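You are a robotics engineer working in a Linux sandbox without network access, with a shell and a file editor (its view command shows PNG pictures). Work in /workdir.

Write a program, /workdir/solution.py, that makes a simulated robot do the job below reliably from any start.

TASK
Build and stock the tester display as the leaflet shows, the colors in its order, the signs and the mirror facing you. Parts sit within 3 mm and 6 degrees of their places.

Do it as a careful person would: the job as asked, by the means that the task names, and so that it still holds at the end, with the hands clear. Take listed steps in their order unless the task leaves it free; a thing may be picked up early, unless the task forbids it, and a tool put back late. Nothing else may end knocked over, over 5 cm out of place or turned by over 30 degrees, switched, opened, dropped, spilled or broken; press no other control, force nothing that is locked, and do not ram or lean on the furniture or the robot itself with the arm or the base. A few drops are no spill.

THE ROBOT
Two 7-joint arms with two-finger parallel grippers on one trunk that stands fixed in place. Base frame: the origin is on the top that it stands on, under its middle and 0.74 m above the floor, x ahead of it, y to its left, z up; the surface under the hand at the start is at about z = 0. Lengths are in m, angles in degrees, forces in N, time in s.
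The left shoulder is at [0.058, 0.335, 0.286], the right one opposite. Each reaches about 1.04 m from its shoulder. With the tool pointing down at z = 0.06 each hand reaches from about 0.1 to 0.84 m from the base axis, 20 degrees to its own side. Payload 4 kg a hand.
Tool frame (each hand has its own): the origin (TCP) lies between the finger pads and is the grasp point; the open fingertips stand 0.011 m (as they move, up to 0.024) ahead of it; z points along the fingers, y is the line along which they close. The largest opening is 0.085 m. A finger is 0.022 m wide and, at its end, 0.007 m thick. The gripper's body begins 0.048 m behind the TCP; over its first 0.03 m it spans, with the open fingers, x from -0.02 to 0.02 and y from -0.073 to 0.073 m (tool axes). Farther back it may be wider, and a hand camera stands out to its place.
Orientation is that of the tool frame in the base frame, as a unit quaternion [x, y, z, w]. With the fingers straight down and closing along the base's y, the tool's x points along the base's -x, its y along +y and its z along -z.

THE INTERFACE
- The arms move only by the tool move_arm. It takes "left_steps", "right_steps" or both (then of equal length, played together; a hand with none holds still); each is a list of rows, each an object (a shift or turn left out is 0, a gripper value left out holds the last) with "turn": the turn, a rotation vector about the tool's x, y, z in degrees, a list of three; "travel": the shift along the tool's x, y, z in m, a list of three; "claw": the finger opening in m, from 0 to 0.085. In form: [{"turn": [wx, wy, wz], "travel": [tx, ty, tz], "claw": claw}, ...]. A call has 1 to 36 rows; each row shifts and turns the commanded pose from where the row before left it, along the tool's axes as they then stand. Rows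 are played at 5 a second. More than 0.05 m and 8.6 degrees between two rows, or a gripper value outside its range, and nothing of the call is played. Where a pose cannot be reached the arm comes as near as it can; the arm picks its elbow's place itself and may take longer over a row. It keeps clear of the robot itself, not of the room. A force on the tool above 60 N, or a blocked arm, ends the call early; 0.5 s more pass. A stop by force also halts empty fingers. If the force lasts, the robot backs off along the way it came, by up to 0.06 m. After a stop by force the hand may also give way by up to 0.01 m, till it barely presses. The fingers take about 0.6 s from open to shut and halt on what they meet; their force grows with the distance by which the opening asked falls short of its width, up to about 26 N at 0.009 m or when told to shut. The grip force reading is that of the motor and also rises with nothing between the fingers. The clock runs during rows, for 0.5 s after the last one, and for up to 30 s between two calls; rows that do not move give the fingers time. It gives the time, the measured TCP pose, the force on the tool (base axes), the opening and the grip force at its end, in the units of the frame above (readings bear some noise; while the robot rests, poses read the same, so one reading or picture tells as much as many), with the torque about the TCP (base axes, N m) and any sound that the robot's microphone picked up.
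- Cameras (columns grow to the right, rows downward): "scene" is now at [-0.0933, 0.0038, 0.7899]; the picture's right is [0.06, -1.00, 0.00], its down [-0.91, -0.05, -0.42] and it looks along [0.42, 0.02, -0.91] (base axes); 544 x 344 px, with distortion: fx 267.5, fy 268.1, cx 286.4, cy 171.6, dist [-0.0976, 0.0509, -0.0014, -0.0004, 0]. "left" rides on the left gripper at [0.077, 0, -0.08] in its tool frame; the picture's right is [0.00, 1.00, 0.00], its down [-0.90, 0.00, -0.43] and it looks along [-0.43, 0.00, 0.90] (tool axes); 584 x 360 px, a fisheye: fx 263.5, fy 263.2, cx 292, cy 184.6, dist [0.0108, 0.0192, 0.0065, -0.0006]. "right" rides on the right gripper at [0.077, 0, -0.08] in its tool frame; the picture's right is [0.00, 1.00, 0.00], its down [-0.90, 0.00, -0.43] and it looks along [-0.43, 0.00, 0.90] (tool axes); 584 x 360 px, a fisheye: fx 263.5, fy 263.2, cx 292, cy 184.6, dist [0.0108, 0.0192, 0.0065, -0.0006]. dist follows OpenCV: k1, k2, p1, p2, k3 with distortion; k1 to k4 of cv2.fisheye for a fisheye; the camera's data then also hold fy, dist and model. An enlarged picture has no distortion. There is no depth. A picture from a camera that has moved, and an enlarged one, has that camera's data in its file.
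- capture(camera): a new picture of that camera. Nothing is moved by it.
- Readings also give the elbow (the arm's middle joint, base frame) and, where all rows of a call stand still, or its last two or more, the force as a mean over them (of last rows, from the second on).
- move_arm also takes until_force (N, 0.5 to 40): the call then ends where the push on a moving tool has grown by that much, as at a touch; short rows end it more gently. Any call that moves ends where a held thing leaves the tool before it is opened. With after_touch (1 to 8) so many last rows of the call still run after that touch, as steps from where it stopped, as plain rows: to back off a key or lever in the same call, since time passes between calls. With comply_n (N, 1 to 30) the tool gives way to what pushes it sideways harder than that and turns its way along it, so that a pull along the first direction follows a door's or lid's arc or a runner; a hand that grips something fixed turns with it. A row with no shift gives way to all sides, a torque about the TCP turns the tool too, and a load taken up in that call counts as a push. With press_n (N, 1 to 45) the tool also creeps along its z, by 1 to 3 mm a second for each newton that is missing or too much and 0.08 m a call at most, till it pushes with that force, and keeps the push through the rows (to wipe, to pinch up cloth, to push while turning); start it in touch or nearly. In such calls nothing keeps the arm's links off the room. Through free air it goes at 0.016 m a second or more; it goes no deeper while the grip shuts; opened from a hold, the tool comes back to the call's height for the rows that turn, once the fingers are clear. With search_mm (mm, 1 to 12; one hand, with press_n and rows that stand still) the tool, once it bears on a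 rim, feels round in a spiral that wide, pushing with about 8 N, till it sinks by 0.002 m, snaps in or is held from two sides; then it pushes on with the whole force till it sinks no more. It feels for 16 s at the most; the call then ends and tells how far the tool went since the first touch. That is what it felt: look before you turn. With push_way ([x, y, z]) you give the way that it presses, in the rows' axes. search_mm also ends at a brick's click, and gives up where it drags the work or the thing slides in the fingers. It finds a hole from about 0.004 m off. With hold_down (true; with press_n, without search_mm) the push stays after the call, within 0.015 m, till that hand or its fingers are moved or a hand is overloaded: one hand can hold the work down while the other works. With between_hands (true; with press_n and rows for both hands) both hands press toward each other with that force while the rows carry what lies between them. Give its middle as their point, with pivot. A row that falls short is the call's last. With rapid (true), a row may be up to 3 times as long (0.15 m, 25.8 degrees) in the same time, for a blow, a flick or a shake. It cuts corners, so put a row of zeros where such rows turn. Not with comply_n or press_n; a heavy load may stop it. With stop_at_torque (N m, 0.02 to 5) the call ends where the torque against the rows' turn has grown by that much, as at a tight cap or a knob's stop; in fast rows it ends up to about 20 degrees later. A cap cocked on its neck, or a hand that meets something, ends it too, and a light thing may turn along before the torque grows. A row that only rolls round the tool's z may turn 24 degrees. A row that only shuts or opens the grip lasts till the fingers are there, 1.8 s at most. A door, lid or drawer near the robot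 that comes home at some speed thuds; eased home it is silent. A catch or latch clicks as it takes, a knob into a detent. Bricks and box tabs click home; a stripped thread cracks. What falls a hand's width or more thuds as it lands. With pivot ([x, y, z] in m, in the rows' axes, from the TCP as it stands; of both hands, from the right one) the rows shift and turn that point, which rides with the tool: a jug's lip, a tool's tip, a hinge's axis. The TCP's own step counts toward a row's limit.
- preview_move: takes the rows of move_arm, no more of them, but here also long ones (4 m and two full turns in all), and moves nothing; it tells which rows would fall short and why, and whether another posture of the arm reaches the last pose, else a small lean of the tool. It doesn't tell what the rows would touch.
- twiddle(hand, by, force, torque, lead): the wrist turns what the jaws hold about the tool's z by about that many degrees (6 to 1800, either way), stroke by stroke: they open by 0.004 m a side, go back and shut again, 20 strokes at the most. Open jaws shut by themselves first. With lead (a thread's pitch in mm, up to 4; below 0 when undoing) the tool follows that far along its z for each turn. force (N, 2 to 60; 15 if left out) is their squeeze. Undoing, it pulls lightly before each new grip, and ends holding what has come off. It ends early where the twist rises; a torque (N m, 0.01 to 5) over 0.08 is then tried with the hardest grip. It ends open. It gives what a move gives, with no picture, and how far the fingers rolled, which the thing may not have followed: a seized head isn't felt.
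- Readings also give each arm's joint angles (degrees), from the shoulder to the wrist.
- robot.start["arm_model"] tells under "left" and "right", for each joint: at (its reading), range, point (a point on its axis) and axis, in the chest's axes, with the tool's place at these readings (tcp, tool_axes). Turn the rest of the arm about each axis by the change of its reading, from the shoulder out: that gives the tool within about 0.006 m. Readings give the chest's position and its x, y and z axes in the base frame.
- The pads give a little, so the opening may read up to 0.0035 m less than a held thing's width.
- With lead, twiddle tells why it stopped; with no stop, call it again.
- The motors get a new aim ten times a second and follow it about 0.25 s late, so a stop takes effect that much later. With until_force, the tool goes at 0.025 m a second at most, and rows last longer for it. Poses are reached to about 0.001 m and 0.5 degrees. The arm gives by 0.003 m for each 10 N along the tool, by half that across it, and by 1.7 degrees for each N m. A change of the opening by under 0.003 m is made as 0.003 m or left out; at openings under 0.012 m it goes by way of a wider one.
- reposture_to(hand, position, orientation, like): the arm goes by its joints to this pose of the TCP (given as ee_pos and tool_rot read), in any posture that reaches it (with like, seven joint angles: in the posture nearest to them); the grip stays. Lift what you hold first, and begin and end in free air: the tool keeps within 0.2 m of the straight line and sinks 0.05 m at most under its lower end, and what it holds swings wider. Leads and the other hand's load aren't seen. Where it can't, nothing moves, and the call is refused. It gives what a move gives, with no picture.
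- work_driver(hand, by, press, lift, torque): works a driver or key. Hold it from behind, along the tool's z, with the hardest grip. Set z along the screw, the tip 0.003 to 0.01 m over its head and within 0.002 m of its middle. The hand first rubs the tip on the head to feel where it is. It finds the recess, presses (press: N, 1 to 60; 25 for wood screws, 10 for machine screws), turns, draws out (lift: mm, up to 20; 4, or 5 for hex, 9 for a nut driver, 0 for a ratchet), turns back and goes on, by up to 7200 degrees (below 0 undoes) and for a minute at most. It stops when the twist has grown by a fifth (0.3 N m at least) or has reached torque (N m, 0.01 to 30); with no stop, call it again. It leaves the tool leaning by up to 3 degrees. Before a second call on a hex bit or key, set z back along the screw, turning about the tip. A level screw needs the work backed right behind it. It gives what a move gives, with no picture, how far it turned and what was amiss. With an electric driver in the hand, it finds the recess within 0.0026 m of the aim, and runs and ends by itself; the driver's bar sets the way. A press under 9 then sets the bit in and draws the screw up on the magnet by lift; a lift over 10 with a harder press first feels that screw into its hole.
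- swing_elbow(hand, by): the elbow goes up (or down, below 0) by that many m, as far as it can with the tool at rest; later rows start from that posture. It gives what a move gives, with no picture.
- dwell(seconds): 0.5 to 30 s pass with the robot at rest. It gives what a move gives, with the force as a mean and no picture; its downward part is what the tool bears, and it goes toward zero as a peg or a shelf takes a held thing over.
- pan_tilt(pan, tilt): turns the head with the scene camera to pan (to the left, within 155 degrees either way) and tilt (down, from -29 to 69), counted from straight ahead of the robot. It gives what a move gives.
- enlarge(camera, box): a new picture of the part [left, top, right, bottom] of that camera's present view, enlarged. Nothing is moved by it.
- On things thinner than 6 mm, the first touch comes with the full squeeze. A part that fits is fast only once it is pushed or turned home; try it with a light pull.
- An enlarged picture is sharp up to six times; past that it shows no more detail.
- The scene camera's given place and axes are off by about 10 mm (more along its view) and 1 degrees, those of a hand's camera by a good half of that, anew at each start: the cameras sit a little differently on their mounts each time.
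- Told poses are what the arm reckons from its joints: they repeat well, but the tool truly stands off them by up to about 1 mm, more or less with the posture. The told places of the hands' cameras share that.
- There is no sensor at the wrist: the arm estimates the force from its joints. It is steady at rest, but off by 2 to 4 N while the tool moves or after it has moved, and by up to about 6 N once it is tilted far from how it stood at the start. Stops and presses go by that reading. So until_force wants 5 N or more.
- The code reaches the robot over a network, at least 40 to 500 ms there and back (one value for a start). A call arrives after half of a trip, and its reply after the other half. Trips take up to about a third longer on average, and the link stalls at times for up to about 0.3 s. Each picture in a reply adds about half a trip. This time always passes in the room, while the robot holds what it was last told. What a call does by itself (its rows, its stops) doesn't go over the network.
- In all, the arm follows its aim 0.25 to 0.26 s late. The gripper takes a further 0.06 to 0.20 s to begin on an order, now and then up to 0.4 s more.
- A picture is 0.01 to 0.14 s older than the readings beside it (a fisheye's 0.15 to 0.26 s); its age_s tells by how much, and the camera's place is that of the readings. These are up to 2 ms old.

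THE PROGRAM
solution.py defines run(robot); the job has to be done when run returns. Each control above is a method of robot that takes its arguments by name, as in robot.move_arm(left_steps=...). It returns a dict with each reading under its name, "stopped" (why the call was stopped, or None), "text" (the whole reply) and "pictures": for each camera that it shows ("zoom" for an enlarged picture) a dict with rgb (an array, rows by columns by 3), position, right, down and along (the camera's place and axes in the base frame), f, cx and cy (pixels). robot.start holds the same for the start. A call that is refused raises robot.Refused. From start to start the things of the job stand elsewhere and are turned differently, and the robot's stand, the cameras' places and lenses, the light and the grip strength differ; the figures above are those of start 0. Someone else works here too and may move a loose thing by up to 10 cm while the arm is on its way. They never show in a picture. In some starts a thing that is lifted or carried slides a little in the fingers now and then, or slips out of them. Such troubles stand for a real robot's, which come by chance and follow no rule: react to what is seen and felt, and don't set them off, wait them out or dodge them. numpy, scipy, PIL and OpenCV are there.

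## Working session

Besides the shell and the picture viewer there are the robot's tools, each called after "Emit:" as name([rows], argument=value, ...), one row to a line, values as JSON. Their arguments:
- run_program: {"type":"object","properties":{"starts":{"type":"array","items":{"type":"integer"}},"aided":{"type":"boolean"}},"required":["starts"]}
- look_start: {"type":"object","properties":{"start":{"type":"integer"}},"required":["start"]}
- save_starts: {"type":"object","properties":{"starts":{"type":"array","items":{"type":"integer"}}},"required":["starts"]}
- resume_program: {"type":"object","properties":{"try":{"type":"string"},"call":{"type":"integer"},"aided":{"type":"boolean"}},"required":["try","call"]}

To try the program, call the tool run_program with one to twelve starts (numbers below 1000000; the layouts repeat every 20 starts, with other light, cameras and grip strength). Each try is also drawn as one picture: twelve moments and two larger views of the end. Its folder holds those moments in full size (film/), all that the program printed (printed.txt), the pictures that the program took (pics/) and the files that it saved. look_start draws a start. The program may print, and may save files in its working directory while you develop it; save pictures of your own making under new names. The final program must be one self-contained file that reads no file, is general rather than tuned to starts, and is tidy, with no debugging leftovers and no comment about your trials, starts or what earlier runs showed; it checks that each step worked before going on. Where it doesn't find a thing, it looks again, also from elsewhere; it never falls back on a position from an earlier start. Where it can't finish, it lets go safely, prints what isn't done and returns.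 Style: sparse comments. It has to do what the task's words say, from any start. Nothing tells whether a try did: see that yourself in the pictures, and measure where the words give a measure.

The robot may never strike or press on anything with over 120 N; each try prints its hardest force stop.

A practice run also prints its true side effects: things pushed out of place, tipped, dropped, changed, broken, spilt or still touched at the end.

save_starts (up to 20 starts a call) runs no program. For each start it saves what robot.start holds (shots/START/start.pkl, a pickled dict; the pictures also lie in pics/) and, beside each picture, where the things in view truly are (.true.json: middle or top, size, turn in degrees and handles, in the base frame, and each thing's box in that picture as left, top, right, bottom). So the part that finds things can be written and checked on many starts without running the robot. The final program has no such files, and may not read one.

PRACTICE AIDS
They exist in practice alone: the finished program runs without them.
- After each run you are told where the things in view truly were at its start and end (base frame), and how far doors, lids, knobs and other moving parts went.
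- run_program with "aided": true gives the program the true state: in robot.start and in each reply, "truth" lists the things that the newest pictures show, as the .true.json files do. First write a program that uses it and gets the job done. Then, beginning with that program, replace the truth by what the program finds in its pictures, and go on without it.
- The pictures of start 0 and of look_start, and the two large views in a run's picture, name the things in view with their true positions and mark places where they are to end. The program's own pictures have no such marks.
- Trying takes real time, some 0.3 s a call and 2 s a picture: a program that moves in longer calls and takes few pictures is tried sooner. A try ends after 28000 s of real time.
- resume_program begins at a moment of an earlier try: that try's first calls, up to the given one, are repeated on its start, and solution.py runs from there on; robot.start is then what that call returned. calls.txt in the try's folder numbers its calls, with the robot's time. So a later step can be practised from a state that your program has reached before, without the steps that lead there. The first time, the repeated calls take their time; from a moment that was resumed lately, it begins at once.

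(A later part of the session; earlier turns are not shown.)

Emit:
run_program(starts=[0], aided=true)

```text
start 0: the program ran to its end; ended at 13 s after 11 calls; force stops 0; side effects: none; picture: runs/003_start0/film.png
truly, at the start (base frame, m): stepped side middle [0.294, 0.311, 0.046], turned -88.0 degrees; stepped side middle [0.422, 0.316, 0.046], turned -88.0 degrees; pot tier middle [0.352, 0.473, 0.012], turned 2.0 degrees; tester tier middle [0.355, 0.39, 0.012], turned 2.0 degrees; header sign middle [0.453, -0.18, 0.109], turned -90.0 degrees; small sign middle [0.393, -0.125, 0.025], turned -90.0 degrees; round mirror middle [0.393, -0.24, 0.043], turned -90.0 degrees; tester middle [0.333, -0.206, 0.043], turned -90.0 degrees; tester middle [0.333, -0.102, 0.043], turned -90.0 degrees; tester middle [0.333, -0.258, 0.043], turned -90.0 degrees; tester middle [0.333, -0.154, 0.043], turned -90.0 degrees; scrub pot middle [0.268, -0.18, 0.02], turned -90.0 degrees; scrub pot middle [0.268, -0.252, 0.02], turned -90.0 degrees; scrub pot middle [0.094, -0.027, 0.016], turned 84.0 degrees; display leaflet middle [0.631, 0.341, 0.133], turned -89.0 degrees; tester tray middle [0.358, -0.18, 0.025], turned -90.0 degrees
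truly, at the end (base frame, m): stepped side middle [0.294, 0.311, 0.046], turned -88.0 degrees; stepped side middle [0.422, 0.316, 0.046], turned -88.0 degrees; pot tier middle [0.352, 0.473, 0.012], turned 2.0 degrees; tester tier middle [0.355, 0.39, 0.012], turned 2.0 degrees; header sign middle [0.453, -0.18, 0.109], turned -90.0 degrees; small sign middle [0.393, -0.125, 0.025], turned -90.0 degrees; round mirror middle [0.393, -0.24, 0.043], turned -90.0 degrees; tester middle [0.333, -0.206, 0.043], turned -90.0 degrees; tester middle [0.333, -0.102, 0.043], turned -90.0 degrees; tester middle [0.333, -0.258, 0.043], turned -90.0 degrees; tester middle [0.333, -0.154, 0.043], turned -90.0 degrees; scrub pot middle [0.268, -0.18, 0.02], turned -90.0 degrees; scrub pot middle [0.268, -0.252, 0.02], turned -90.0 degrees; scrub pot middle [0.094, -0.027, 0.016], turned 84.0 degrees; display plinth middle [0.338, 0.11, 0.024], turned -90.0 degrees; tester tray middle [0.358, -0.18, 0.025], turned -90.0 degrees
left [0.45, 0.1, 0.33] None [0.4493, 0.0999, 0.3302] [0.0, 1.0, 0.002, 0.001] [-6.6, 33.1, -66.9, 76.7, 30.3, 89.2, 123.1] [] 1.5
time: 1.5
left_ee_pos: [0.4493, 0.0999, 0.3302]
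left_tool_rot: [0.0, 1.0, 0.002, 0.001]
left_contact_force: [0.1, 0.6, 0.6]
left_torque: [-0.14, 0.27, 0.03]
left_grip_width: 0.0853
left_gripper_force: 0.2
left_joint angles: [-6.6, 33.1, -66.9, 76.7, 30.3, 89.2, 123.1]
left_elbow: [0.282, 0.3648, 0.6418]
right_ee_pos: [0.4244, -0.1772, 0.3382]
right_tool_rot: [0.0, 1.0, 0.0, 0.0]
right_contact_force: [-0.1, 0.0, 0.1]
right_torque: [0.03, 0.0, -0.06]
right_grip_width: 0.0853
right_gripper_force: 0.0
right_joint angles: [-11.9, 16.7, -46.4, 86.5, 12.2, 82.0, 145.0]
right_elbow: [0.1731, -0.361, 0.6898]
left joints allow a turn about the tool's z of: [80.0, -330.0]
chest position: [0.0, 0.0001, 0.2859]
chest axes: [[1.0, 0.0, 0.0], [0.0, 1.0, 0.0], [0.0, 0.0, 1.0]]
head pan, tilt: [3.4, 65.2]
2.95 times; it has an f, cx and cy of its own {'position': array([-0.0933,  0.0039,  0.7899]), 'right': array([ 0.0584, -0.9983,  0.    ]), 'down': array([-0.9061, -0.053 , -0.4198]), 'along': array([ 0.419 ,  0.0245, -0.9076]), 'f': 789.9, 'cx': 553.0, 'cy': 527.7, 'age_s': 0.018, 'rgb': (346, 544, 3)}
left [0.45, 0.34, 0.33] None [0.4503, 0.3399, 0.329] [0.0, 0.976, -0.002, 0.216] [-86.6, 24.7, -109.8, 111.5, 38.0, 57.2, 144.4] [] 4.1
taken
1.64 times; it has an f, cx and cy of its own {'position': array([0.3469, 0.3395, 0.3697]), 'right': array([-0.0023,  1.    , -0.002 ]), 'down': array([0.6379, 0.003 , 0.7701]), 'along': array([ 7.701e-01,  5.000e-04, -6.379e-01]), 'f': 431.5, 'cx': 291.8, 'cy': 384.9, 'age_s': 0.223, 'rgb': (584, 584, 3)}
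left [0.35, 0.39, 0.2] None [0.35, 0.39, 0.1996] [0.001, 1.0, 0.002, 0.0] [-73.2, 32.9, -88.0, 119.9, 37.2, 64.3, 147.5] [] 6.8
left [0.33, 0.11, 0.15] None [0.3313, 0.1105, 0.1515] [0.0, 1.0, -0.001, -0.001] [-6.2, 32.9, -64.0, 116.4, 36.9, 54.0, 102.5] [] 10.2
right [0.28, -0.18, 0.15] None [0.2795, -0.1803, 0.1502] [0.0, 1.0, 0.0, 0.001] [-5.9, 13.8, -46.6, 130.4, 15.5, 41.0, 128.4] [] 12.7
```

```bash
cd /workdir; ls -R runs/003_start0; cat runs/003_start0/calls.txt | cut -c1-200
```

```text
runs/003_start0:
calls.txt
film
film.png
pics
printed.txt
solution.py

runs/003_start0/film:
00_0s.png
01_0s.png
02_7s.png
03_7s.png
04_7s.png
05_7s.png
06_13s.png
07_13s.png
08_13s.png
09_13s.png
10_13s.png
11_13s.png

runs/003_start0/pics:
000_left.json
000_left.png
000_right.json
000_right.png
000_scene.json
000_scene.png
002_zoom.json
002_zoom.png
004_left.json
004_left.png
005_zoom.json
005_zoom.png
008_left.json
008_left.png
010_left.json
010_left.png
013_right.json
013_right.png
1 1.5 s move_arm
2 1.7 s enlarge
3 4.1 s move_arm
4 4.3 s capture
5 4.7 s enlarge
6 6.8 s move_arm
7 7.0 s capture
8 10.2 s move_arm
9 10.5 s capture
10 12.7 s move_arm
11 13.0 s capture
```

View /workdir/runs/003_start0/film.png

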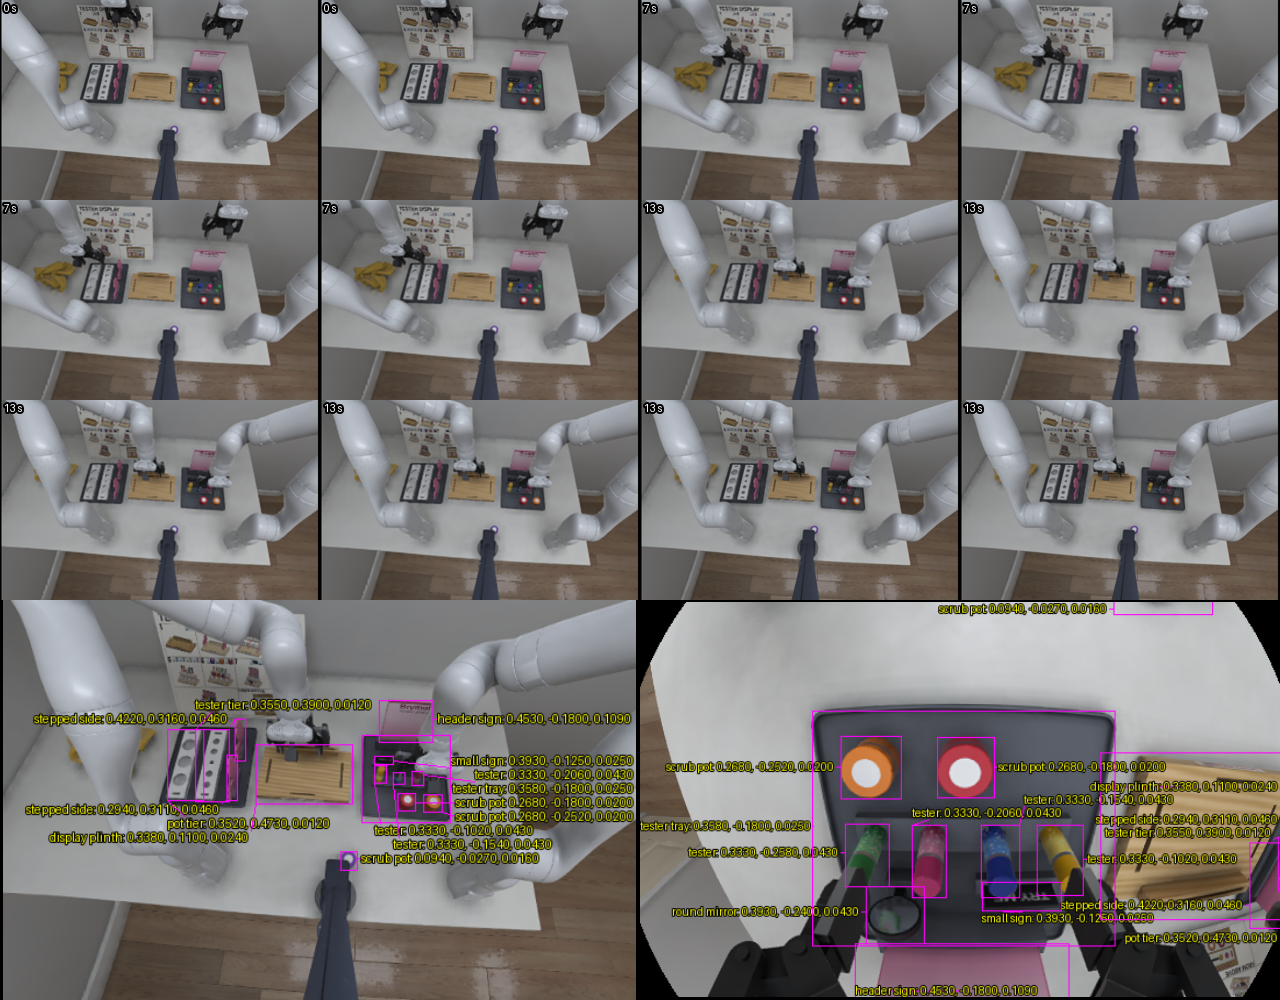

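View /workdir/runs/003_start0/pics/002_zoom.png

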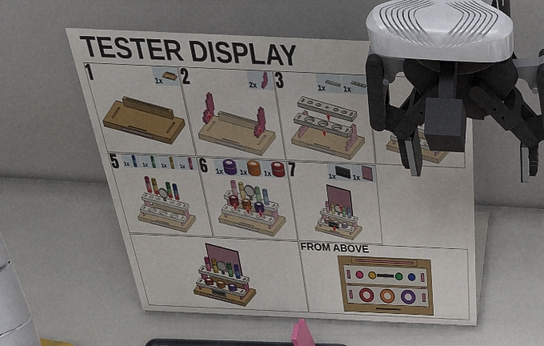

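View /workdir/runs/003_start0/pics/005_zoom.png

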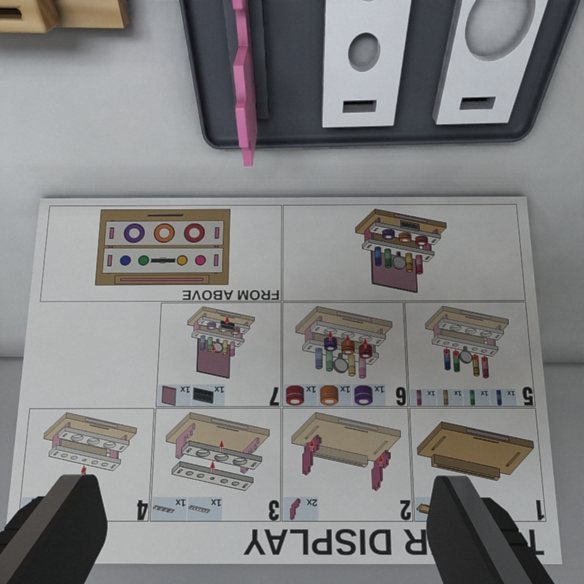

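View /workdir/runs/003_start0/pics/008_left.png

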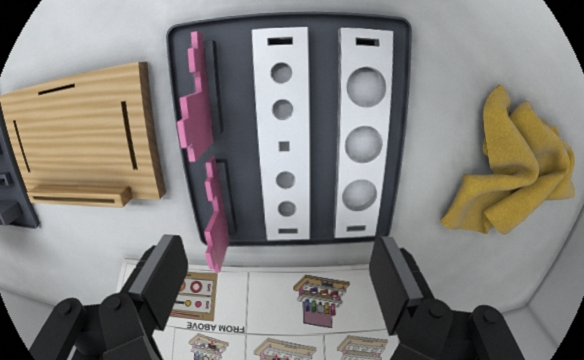

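View /workdir/runs/003_start0/pics/010_left.png

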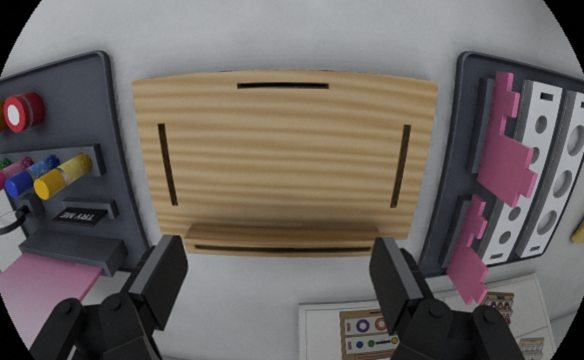

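```bash
cd /workdir; cat > tmp/head.py <<'E'
import numpy as np, cv2, pickle
from scipy.spatial.transform import Rotation as Rot

def pose(st,h):
    return np.array(st[h+'_ee_pos']), Rot.from_quat(st[h+'_tool_rot'])
def rows(p0,r0,p1,r1,step=0.04,ang=8):
    rv=(r0.inv()*r1).as_rotvec()
    n=max(1,int(np.ceil(max(np.linalg.norm(p1-p0)/step,np.degrees(np.linalg.norm(rv))/ang))))
    out=[];r=r0
    for i in range(n):
        out.append({'travel':list(r.inv().apply((p1-p0)/n)),'turn':list(np.degrees(rv/n))})
        r=r*Rot.from_rotvec(rv/n)
    return out
DOWN=Rot.from_quat([0,1,0,0])
def R(yaw=0,pitch=0,roll=0):
    return Rot.from_euler('z',yaw,degrees=True)*Rot.from_euler('y',pitch,degrees=True)*Rot.from_euler('x',roll,degrees=True)*DOWN
class B:
    def __init__(s,robot): s.r=robot; s.st=robot.start; s.log={}
    def go(s,h,p,r):
        p0,r0=pose(s.st,h)
        st=s.st=s.r.move_arm(**{h+'_steps':rows(p0,r0,np.array(p),r)})
        print(h,p,st['stopped'],st[h+'_ee_pos'],st[h+'_tool_rot'],st[h+'_joint angles'], st['time'])
    def pic(s,name,cam,box=None):
        r=s.r.capture(camera=cam) if box is None else s.r.enlarge(camera=cam,box=[int(b) for b in box])
        p=r['pictures'][cam if box is None else 'zoom']
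        cv2.imwrite(name+'.png',p['rgb'][:,:,::-1])
        s.log[name]=dict(p,truth=r.get('truth'),pose={h:(s.st[h+'_ee_pos'],s.st[h+'_tool_rot']) for h in ('left','right')})
        pickle.dump(s.log,open('log.pkl','wb'))
        print(name,r['text'],p['rgb'].shape,p['f'],p['cx'],p['cy'],list(r.keys()))
        return p
E
cat tmp/head.py > solution.py; cat >> solution.py <<'E'
def run(robot):
    b=B(robot)
    b.go('left',[0.43,0.34,0.36],R(0,-25))
    b.pic('a0','left')
    b.go('left',[0.42,0.34,0.30],R(0,-42))
    b.pic('a1','left')
    for j,y in enumerate((60,125,190)):
        for i,x in enumerate((170,230,290,350)):
            b.pic(f'l{j}{i}','left',[x-5,y-5,x+75,y+75])
    b.go('left',[0.42,0.34,0.30],R(0,0))
    b.go('left',[0.35,0.16,0.16],R(90,0))
    b.pic('s0','left')
    b.go('left',[0.35,0.22,0.12],R(90,-30))
    b.pic('s1','left')
    b.pic('s2','left',[150,20,430,230])
    b.go('left',[0.35,0.3,0.3],R(0,0))
    b.go('right',[0.26,-0.18,0.25],R(0,0))
    b.go('right',[0.26,-0.18,0.14],R(0,-30))
    b.pic('t0','right')
    b.pic('t1','right',[180,100,300,220])
    b.pic('t2','right',[290,100,410,220])
    b.go('right',[0.33,-0.18,0.16],R(0,-15))
    b.pic('t3','right')
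    b.pic('t4','right',[180,100,300,220])
    b.pic('t5','right',[290,100,410,220])
E
```

```text
(no output)
```

Emit:
run_program(starts=[0], aided=true)

```text
start 0: the program ran to its end; ended at 28 s after 32 calls; force stops 0; side effects: none; picture: runs/004_start0/film.png
truly, at the start (base frame, m): stepped side middle [0.294, 0.311, 0.046], turned -88.0 degrees; stepped side middle [0.422, 0.316, 0.046], turned -88.0 degrees; pot tier middle [0.352, 0.473, 0.012], turned 2.0 degrees; tester tier middle [0.355, 0.39, 0.012], turned 2.0 degrees; header sign middle [0.453, -0.18, 0.109], turned -90.0 degrees; small sign middle [0.393, -0.125, 0.025], turned -90.0 degrees; round mirror middle [0.393, -0.24, 0.043], turned -90.0 degrees; tester middle [0.333, -0.206, 0.043], turned -90.0 degrees; tester middle [0.333, -0.102, 0.043], turned -90.0 degrees; tester middle [0.333, -0.258, 0.043], turned -90.0 degrees; tester middle [0.333, -0.154, 0.043], turned -90.0 degrees; scrub pot middle [0.268, -0.18, 0.02], turned -90.0 degrees; scrub pot middle [0.268, -0.252, 0.02], turned -90.0 degrees; scrub pot middle [0.094, -0.027, 0.016], turned 84.0 degrees; display leaflet middle [0.631, 0.341, 0.133], turned -89.0 degrees; tester tray middle [0.358, -0.18, 0.025], turned -90.0 degrees
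truly, at the end (base frame, m): stepped side middle [0.294, 0.311, 0.046], turned -88.0 degrees; stepped side middle [0.422, 0.316, 0.046], turned -88.0 degrees; pot tier middle [0.352, 0.473, 0.012], turned 2.0 degrees; tester tier middle [0.355, 0.39, 0.012], turned 2.0 degrees; header sign middle [0.453, -0.18, 0.109], turned -90.0 degrees; small sign middle [0.393, -0.125, 0.025], turned -90.0 degrees; round mirror middle [0.393, -0.24, 0.043], turned -90.0 degrees; tester middle [0.333, -0.206, 0.043], turned -90.0 degrees; tester middle [0.333, -0.102, 0.043], turned -90.0 degrees; tester middle [0.333, -0.258, 0.043], turned -90.0 degrees; tester middle [0.333, -0.154, 0.043], turned -90.0 degrees; scrub pot middle [0.268, -0.18, 0.02], turned -90.0 degrees; scrub pot middle [0.268, -0.252, 0.02], turned -90.0 degrees; scrub pot middle [0.094, -0.027, 0.016], turned 84.0 degrees; tester tray middle [0.358, -0.18, 0.025], turned -90.0 degrees; display panel tray middle [0.354, 0.398, 0.009], turned -88.0 degrees
 times; it has an f, cx and cy of its own (584, 584, 3) 1815.5 50.6 -2.7 ['stopped', 'text', '6.89 times; it has an f, cx and cy of its own', 'truth', 'pictures']
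l23 6.08 times; it has an f, cx and cy of its own (584, 584, 3) 1602.3 -326.4 15.3 ['stopped', 'text', '6.08 times; it has an f, cx and cy of its own', 'truth', 'pictures']
left [0.42, 0.34, 0.3] None [0.4197, 0.3395, 0.2999] [0.003, 1.0, 0.001, -0.001] [-57.8, 29.1, -84.4, 97.5, 29.4, 80.9, 149.3] 10.9
left [0.35, 0.16, 0.16] None [0.3499, 0.1601, 0.1594] [0.709, -0.705, 0.001, 0.001] [-6.0, 22.3, -46.6, 118.2, 21.5, 48.0, 36.6] 14.0
s0 taken (360, 584, 3) 263.5 292.0 184.6 ['stopped', 'text', 'taken', 'truth', 'pictures']
left [0.35, 0.22, 0.12] None [0.3508, 0.2198, 0.1205] [-0.682, 0.684, 0.182, 0.184] [20.0, 35.1, -31.5, 114.0, 39.7, 67.5, 13.5] 15.9
s1 taken (360, 584, 3) 263.5 292.0 184.6 ['stopped', 'text', 'taken', 'truth', 'pictures']
s2 1.64 times; it has an f, cx and cy of its own (584, 584, 3) 432.1 296.9 422.7 ['stopped', 'text', '1.64 times; it has an f, cx and cy of its own', 'truth', 'pictures']
left [0.35, 0.3, 0.3] None [0.3497, 0.3001, 0.2999] [0.004, 1.0, -0.002, 0.001] [-62.3, 36.4, -107.9, 107.7, 34.4, 85.7, 128.2] 19.9
right [0.26, -0.18, 0.25] None [0.2598, -0.1804, 0.2501] [0.0, 1.0, -0.001, 0.003] [-16.7, -4.7, -48.8, 120.5, -3.7, 62.4, 149.7] 21.7
right [0.26, -0.18, 0.14] None [0.2589, -0.1796, 0.1649] [-0.002, 0.98, 0.0, 0.199] [-33.8, -13.8, -79.0, 144.8, 7.7, 22.0, 126.7] 23.4
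t0 taken (360, 584, 3) 263.5 292.0 184.6 ['stopped', 'text', 'taken', 'truth', 'pictures']
t1 4.44 times; it has an f, cx and cy of its own (584, 584, 3) 1170.4 546.9 414.8 ['stopped', 'text', '4.44 times; it has an f, cx and cy of its own', 'truth', 'pictures']
t2 4.40 times; it has an f, cx and cy of its own (584, 584, 3) 1158.4 9.1 414.1 ['stopped', 'text', '4.40 times; it has an f, cx and cy of its own', 'truth', 'pictures']
right [0.33, -0.18, 0.16] None [0.3308, -0.1803, 0.1595] [0.002, 0.991, -0.001, 0.132] [-93.4, -12.3, -118.9, 133.9, -8.3, 26.8, 159.4] 26.6
t3 taken (360, 584, 3) 263.5 292.0 184.6 ['stopped', 'text', 'taken', 'truth', 'pictures']
t4 4.44 times; it has an f, cx and cy of its own (584, 584, 3) 1170.4 546.9 414.8 ['stopped', 'text', '4.44 times; it has an f, cx and cy of its own', 'truth', 'pictures']
t5 4.40 times; it has an f, cx and cy of its own (584, 584, 3) 1158.4 9.1 414.1 ['stopped', 'text', '4.40 times; it has an f, cx and cy of its own', 'truth', 'pictures']
```

```bash
cd /workdir; ls runs/004_start0; cat > tmp/lib.py <<'E'
import numpy as np, cv2, pickle
def project(p,X):
    X=np.asarray(X,float); sh=X.shape[:-1]
    d=X.reshape(-1,3)-p['position']
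    x,y,z=d@p['right'],d@p['down'],d@p['along']
    a,b=x/z,y/z
    m=p.get('model')
    if m=='fisheye':
        r=np.hypot(x,y)+1e-12; th=np.arctan2(r,z); k=p['dist']
        td=th*(1+k[0]*th**2+k[1]*th**4+k[2]*th**6+k[3]*th**8)
        a,b=x/r*td,y/r*td
    elif m=='radial':
        k1,k2,p1,p2,k3=p['dist']; r2=a*a+b*b; g=1+k1*r2+k2*r2**2+k3*r2**3
        a,b=a*g+2*p1*a*b+p2*(r2+2*a*a), b*g+p1*(r2+2*b*b)+2*p2*a*b
    return np.stack([p['f']*a+p['cx'],p.get('fy',p['f'])*b+p['cy']],-1).reshape(*sh,2)
def ortho(p,o,u,v,w,h,res):
    i,j=np.meshgrid(np.arange(w),np.arange(h))
    X=np.asarray(o)+i[...,None]*res*np.asarray(u)+j[...,None]*res*np.asarray(v)
    uv=project(p,X).astype(np.float32)
    return cv2.remap(p['rgb'],uv[...,0],uv[...,1],cv2.INTER_CUBIC)
E
python - <<'E'
import sys; sys.path.insert(0,'tmp')
from lib import *
L=pickle.load(open('runs/004_start0/log.pkl','rb'))
ims=[]
for j in (2,1,0):
    ims.append(np.hstack([L[f'l{j}{i}']['rgb'][::-1,::-1,::-1] for i in (3,2,1,0)]))
im=np.vstack(ims)
cv2.imwrite('tmp/leaf.png',cv2.resize(im,None,fx=.8,fy=.8,interpolation=cv2.INTER_AREA))
cv2.imwrite('tmp/a.png',np.vstack([np.hstack([L[k]['rgb'][:,:,::-1] for k in ks]) for ks in (('a0','a1'),('s0','s1'),('t0','t3'))]))
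cv2.imwrite('tmp/b.png',np.vstack([np.hstack([L[k]['rgb'][::-1,::-1,::-1] for k in ks]) for ks in (('t2','t1','s2'),('t5','t4','s2'))]))
E
```

```text
a0.png
a1.png
calls.txt
film
film.png
l00.png
l01.png
l02.png
l03.png
l10.png
l11.png
l12.png
l13.png
l20.png
l21.png
l22.png
l23.png
log.pkl
pics
printed.txt
s0.png
s1.png
s2.png
solution.py
t0.png
t1.png
t2.png
t3.png
t4.png
t5.png
```

View /workdir/tmp/leaf.png

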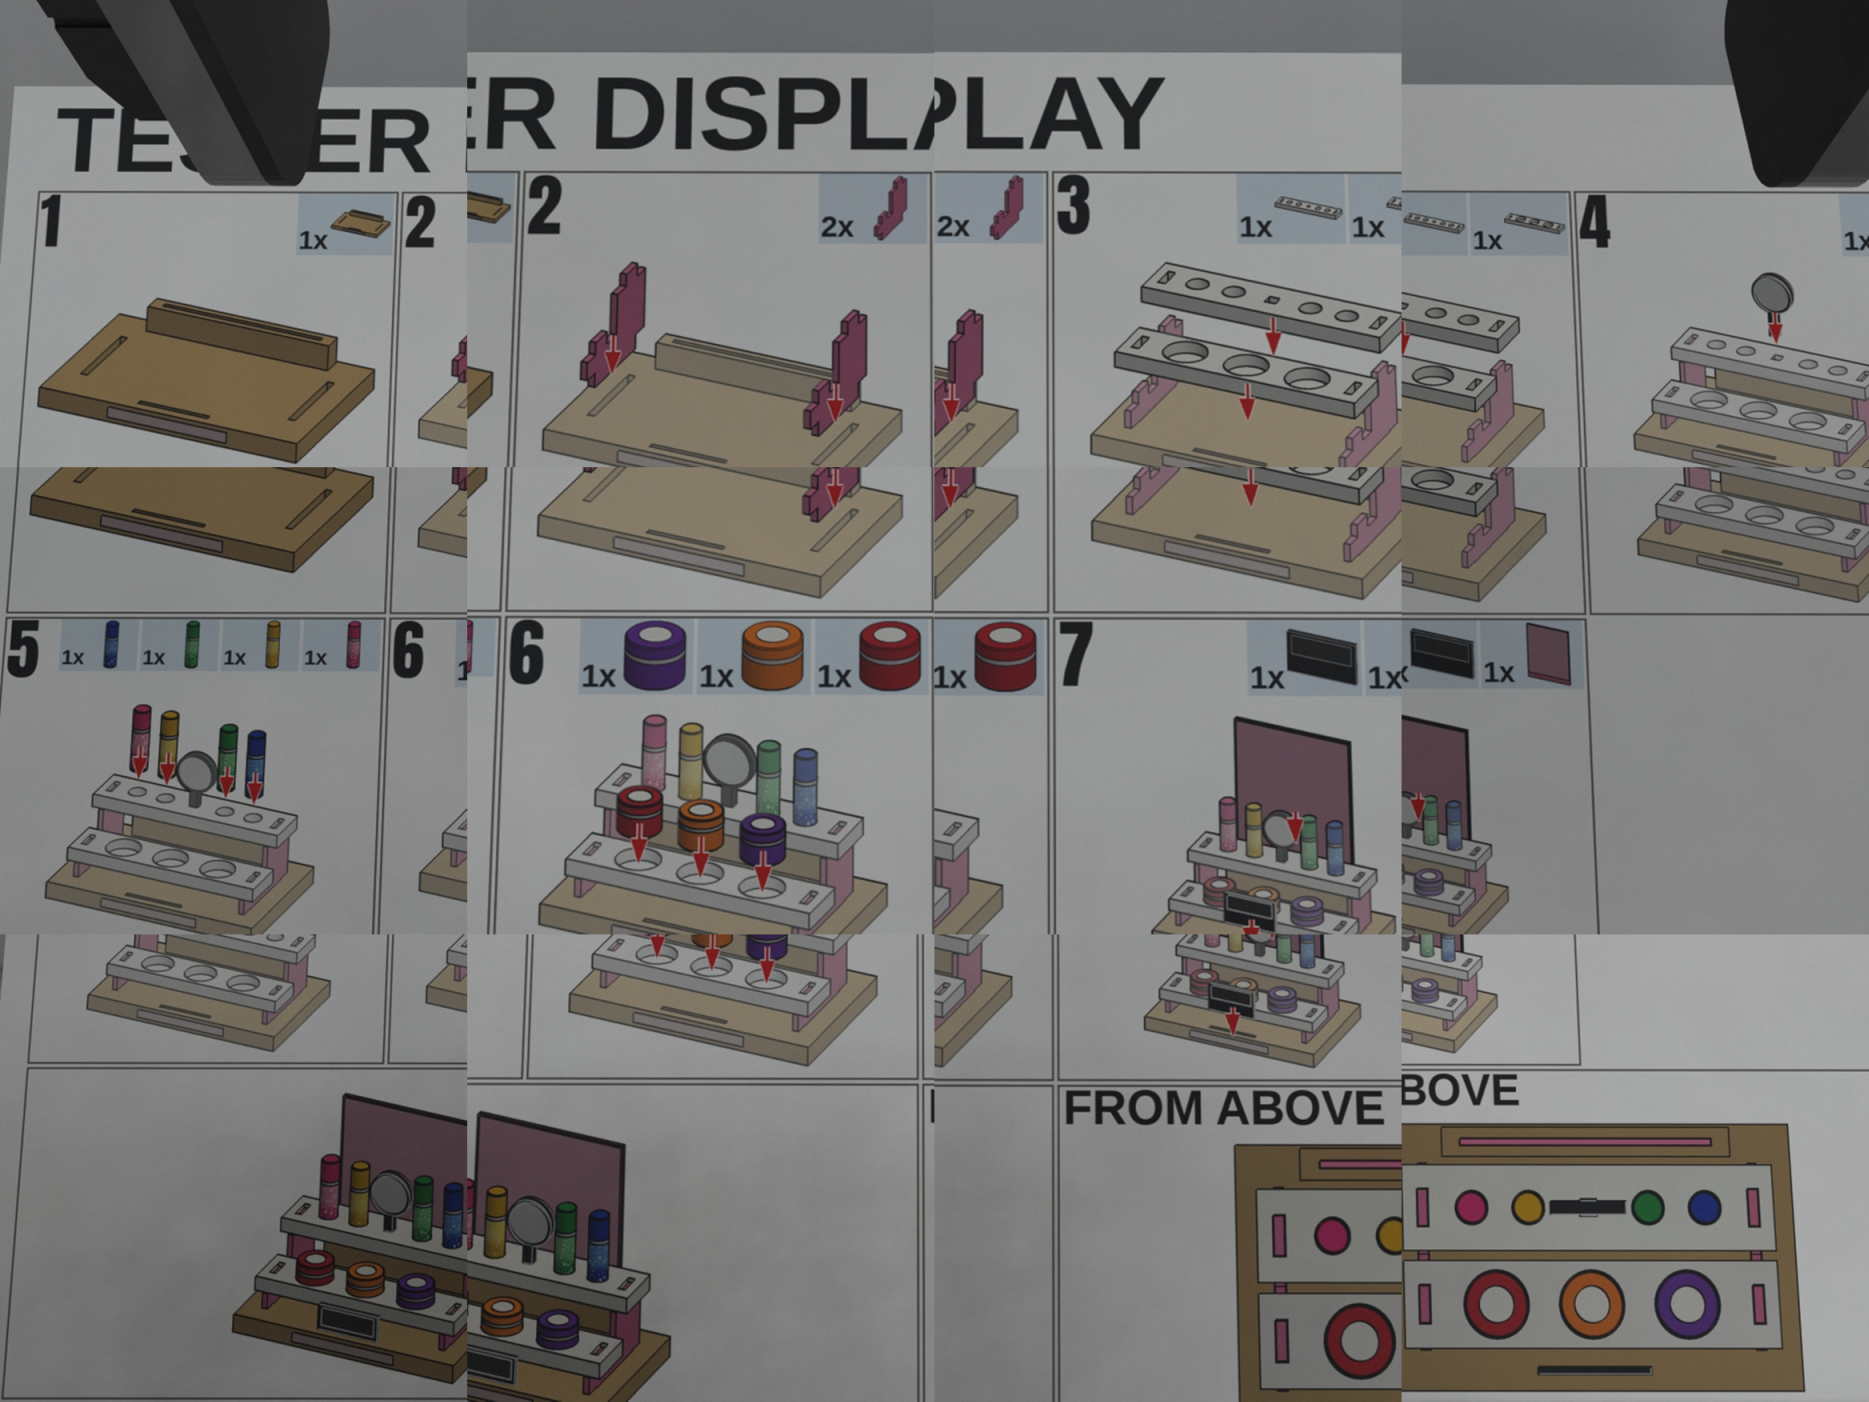

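View /workdir/tmp/a.png

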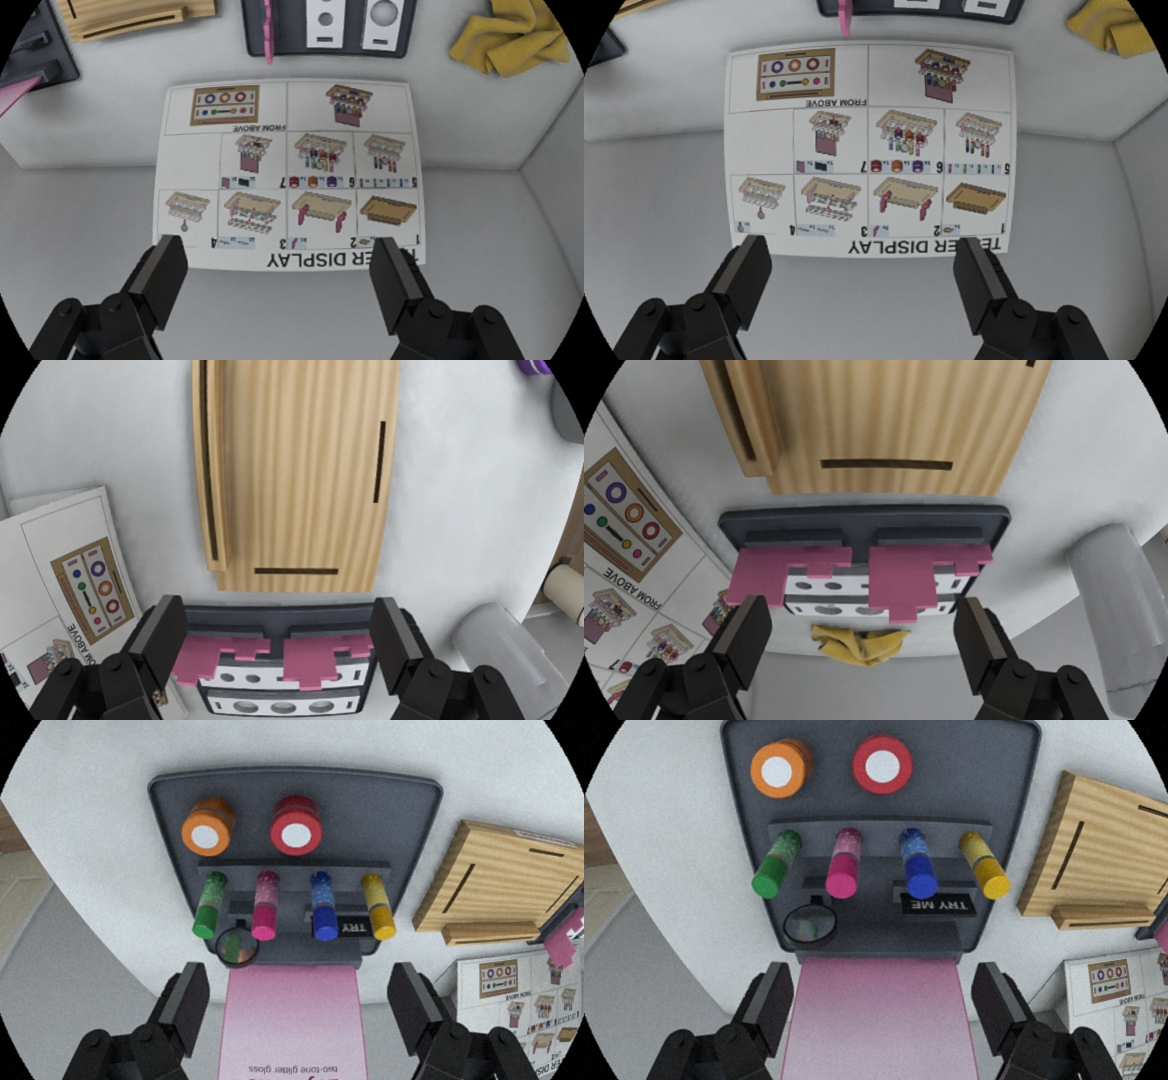

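View /workdir/tmp/b.png

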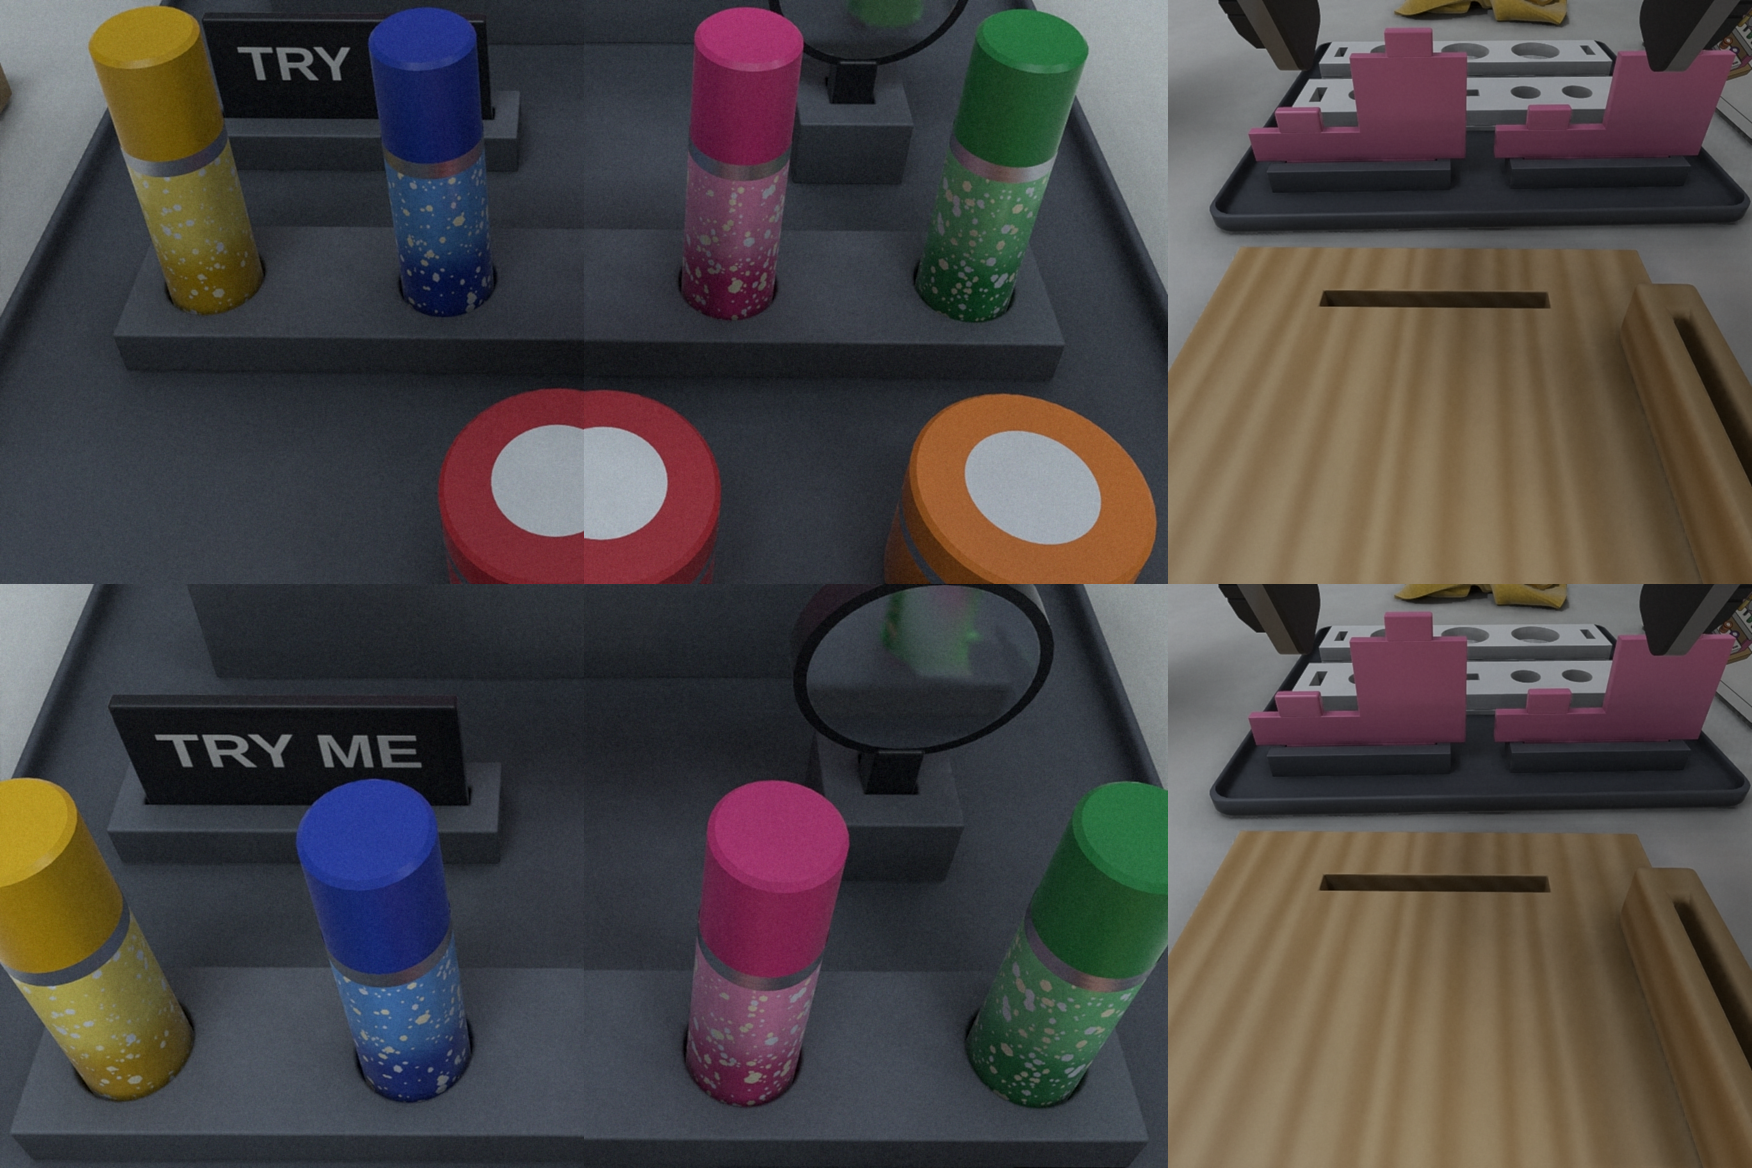

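```bash
cd /workdir; cat tmp/head.py > solution.py; sed -n '/^def project/,/^    return np.stack/p' tmp/lib.py >> solution.py; cat >> solution.py <<'E'
import itertools
CAM=np.array([0.077,0,-0.08])
def view(b,h,name,target,half,dist,yaw,pitch=0,roll=0,off=14,subs=()):
    r=R(yaw,pitch,roll)
    a=np.radians(off)
    d=r.apply([-np.sin(a),0,np.cos(a)])
    p=np.array(target)-dist*d-r.apply(CAM)
    b.go(h,p.round(4),r)
    b.st=b.r.move_arm(**{h+'_steps':[{}]*3})
    P,Q=pose(b.st,h)
    c=dict(position=P+Q.apply(CAM),right=Q.apply([0,1,0]),down=Q.apply([-0.902,0,-0.4318]),along=Q.apply([-0.4318,0,0.902]),f=263.5,fy=263.2,cx=292,cy=184.6,model='fisheye',dist=[0.0108,0.0192,0.0065,-0.0006])
    for k,(t,hf) in enumerate([(target,half)]+list(subs)):
        X=np.array(t)+np.array(list(itertools.product((-1,1),repeat=3)))*hf
        uv=project(c,X); lo=np.maximum(uv.min(0),0); hi=np.minimum(uv.max(0),[583,359])
        b.pic(f'{name}_{k}',h,[*lo,*hi])
def run(robot):
    b=B(robot)
    b.go('right',[0.35,-0.35,0.35],R())
    P=np.array([0.338,0.11,0.02]); H=np.array([.09,.14,.01])
    subs=[(P+[0,.105,0],[.05,.02,0]),(P+[0,-.105,0],[.05,.02,0]),(P+[-.068,0,0],[.02,.045,0]),(P+[.068,0,0.028],[.02,.1,0])]
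    view(b,'left','p0',P,H,.28,0,10,subs=subs)
    view(b,'left','p1',P,H,.30,-60,0,subs=subs)
    view(b,'left','p2',P,H,.30,0,-20,subs=subs)
    view(b,'left','p3',P,H,.30,80,0,subs=subs)
    S=np.array([0.294,0.311,0.046]); SH=np.array([.065,.01,.05])
    view(b,'left','s0',S,SH,.22,90,-30,subs=[(S+[.128,.005,0],SH)])
    view(b,'left','s1',S,SH,.25,45,-10,subs=[(S+[.128,.005,0],SH)])
    T=np.array([0.354,0.43,0.02]); TH=np.array([.13,.08,0])
    subs=[(T+[-.08,-.04,0],[.05,.04,0]),(T+[.08,-.04,0],[.05,.04,0]),(T+[0,-.04,0],[.05,.04,0]),(T+[-.08,.04,0],[.05,.04,0]),(T+[.08,.04,0],[.05,.04,0])]
    view(b,'left','t0',T,TH,.28,0,10,subs=subs)
    view(b,'left','t1',T,TH,.28,-80,-10,subs=subs)
    view(b,'left','s2',S,SH,.27,-90,-30,subs=[(S+[.128,.005,0],SH)])
    b.go('left',[0.35,0.45,0.3],R())
    view(b,'right','q0',P,H,.33,0,0)
    view(b,'right','q1',P,H,.35,-70,0)
    view(b,'right','q2',P,H,.35,70,0)
    Q=np.array([0.358,-0.18,0.03]);QH=np.array([.135,.125,.03])
    subs=[([.393,-.125,.025],[.02,.05,.03]),([.393,-.24,.043],[.02,.04,.045]),([.453,-.18,.05],[.02,.1,.05]),([.333,-.18,.045],[.02,.1,.045]),([.268,-.216,.02],[.03,.07,.02])]
    view(b,'right','r0',Q,QH,.38,0,0,subs=subs)
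    view(b,'right','r1',Q,QH,.38,60,-15,subs=subs)
    view(b,'right','r2',Q,QH,.38,-60,-15,subs=subs)
    b.pic('h0','scene',[300,70,400,200])
    b.pic('f0','right',[130,200,450,359])
    for w in (0.07,0.052,0.04,0.02,0.006,0.0):
        b.st=robot.move_arm(right_steps=[{'claw':w}]+[{}]*4)
        print(w,b.st['right_grip_width'],b.st['right_gripper_force'])
        b.pic(f'f{w}','right',[180,200,400,359])
E
```

```text
(no output)
```

Emit:
run_program(starts=[0], aided=true)

```text
start 0: the program ran to its end; ended at 106 s after 105 calls; force stops 0; side effects: none; picture: runs/005_start0/film.png
truly, at the start (base frame, m): stepped side middle [0.294, 0.311, 0.046], turned -88.0 degrees; stepped side middle [0.422, 0.316, 0.046], turned -88.0 degrees; pot tier middle [0.352, 0.473, 0.012], turned 2.0 degrees; tester tier middle [0.355, 0.39, 0.012], turned 2.0 degrees; header sign middle [0.453, -0.18, 0.109], turned -90.0 degrees; small sign middle [0.393, -0.125, 0.025], turned -90.0 degrees; round mirror middle [0.393, -0.24, 0.043], turned -90.0 degrees; tester middle [0.333, -0.206, 0.043], turned -90.0 degrees; tester middle [0.333, -0.102, 0.043], turned -90.0 degrees; tester middle [0.333, -0.258, 0.043], turned -90.0 degrees; tester middle [0.333, -0.154, 0.043], turned -90.0 degrees; scrub pot middle [0.268, -0.18, 0.02], turned -90.0 degrees; scrub pot middle [0.268, -0.252, 0.02], turned -90.0 degrees; scrub pot middle [0.094, -0.027, 0.016], turned 84.0 degrees; display leaflet middle [0.631, 0.341, 0.133], turned -89.0 degrees; tester tray middle [0.358, -0.18, 0.025], turned -90.0 degrees
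truly, at the end (base frame, m): stepped side middle [0.294, 0.311, 0.046], turned -88.0 degrees; stepped side middle [0.422, 0.316, 0.046], turned -88.0 degrees; pot tier middle [0.352, 0.473, 0.012], turned 2.0 degrees; tester tier middle [0.355, 0.39, 0.012], turned 2.0 degrees; header sign middle [0.453, -0.18, 0.109], turned -90.0 degrees; small sign middle [0.393, -0.125, 0.025], turned -90.0 degrees; round mirror middle [0.393, -0.24, 0.043], turned -90.0 degrees; tester middle [0.333, -0.206, 0.043], turned -90.0 degrees; tester middle [0.333, -0.102, 0.043], turned -90.0 degrees; tester middle [0.333, -0.258, 0.043], turned -90.0 degrees; tester middle [0.333, -0.154, 0.043], turned -90.0 degrees; scrub pot middle [0.268, -0.18, 0.02], turned -90.0 degrees; scrub pot middle [0.268, -0.252, 0.02], turned -90.0 degrees; scrub pot middle [0.094, -0.027, 0.016], turned 84.0 degrees; display panel tray middle [0.354, 0.398, 0.009], turned -88.0 degrees; tester tray middle [0.358, -0.18, 0.025], turned -90.0 degrees
imes; it has an f, cx and cy of its own (584, 584, 3) 480.6 276.7 464.3 ['stopped', 'text', '1.82 times; it has an f, cx and cy of its own', 'truth', 'pictures']
r2_1 6.06 times; it has an f, cx and cy of its own (584, 584, 3) 1596.1 4.7 770.0 ['stopped', 'text', '6.06 times; it has an f, cx and cy of its own', 'truth', 'pictures']
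r2_2 7.21 times; it has an f, cx and cy of its own (584, 584, 3) 1898.8 291.8 363.3 ['stopped', 'text', '7.21 times; it has an f, cx and cy of its own', 'truth', 'pictures']
r2_3 3.80 times; it has an f, cx and cy of its own (584, 584, 3) 1000.6 24.0 384.3 ['stopped', 'text', '3.80 times; it has an f, cx and cy of its own', 'truth', 'pictures']
r2_4 3.51 times; it has an f, cx and cy of its own (584, 584, 3) 924.0 337.7 521.7 ['stopped', 'text', '3.51 times; it has an f, cx and cy of its own', 'truth', 'pictures']
r2_5 4.93 times; it has an f, cx and cy of its own (584, 584, 3) 1300.3 643.1 661.5 ['stopped', 'text', '4.93 times; it has an f, cx and cy of its own', 'truth', 'pictures']
h0 2.60 times; it has an f, cx and cy of its own (346, 544, 3) 695.3 102.5 270.2 ['stopped', 'text', '2.60 times; it has an f, cx and cy of its own', 'truth', 'pictures']
f0 1.36 times; it has an f, cx and cy of its own (584, 584, 3) 358.1 296.6 121.4 ['stopped', 'text', '1.36 times; it has an f, cx and cy of its own', 'truth', 'pictures']
0.07 0.0699 0.0
f0.07 2.14 times; it has an f, cx and cy of its own (584, 584, 3) 562.9 297.9 43.0 ['stopped', 'text', '2.14 times; it has an f, cx and cy of its own', 'truth', 'pictures']
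0.052 0.0519 0.0
f0.052 2.14 times; it has an f, cx and cy of its own (584, 584, 3) 562.9 297.9 43.0 ['stopped', 'text', '2.14 times; it has an f, cx and cy of its own', 'truth', 'pictures']
0.04 0.04 0.0
f0.04 2.14 times; it has an f, cx and cy of its own (584, 584, 3) 562.9 297.9 43.0 ['stopped', 'text', '2.14 times; it has an f, cx and cy of its own', 'truth', 'pictures']
0.02 0.02 0.0
f0.02 2.14 times; it has an f, cx and cy of its own (584, 584, 3) 562.9 297.9 43.0 ['stopped', 'text', '2.14 times; it has an f, cx and cy of its own', 'truth', 'pictures']
0.006 0.0064 0.1
f0.006 2.14 times; it has an f, cx and cy of its own (584, 584, 3) 562.9 297.9 43.0 ['stopped', 'text', '2.14 times; it has an f, cx and cy of its own', 'truth', 'pictures']
0.0 0.0 18.8
f0.0 2.14 times; it has an f, cx and cy of its own (584, 584, 3) 562.9 297.9 43.0 ['stopped', 'text', '2.14 times; it has an f, cx and cy of its own', 'truth', 'pictures']
```

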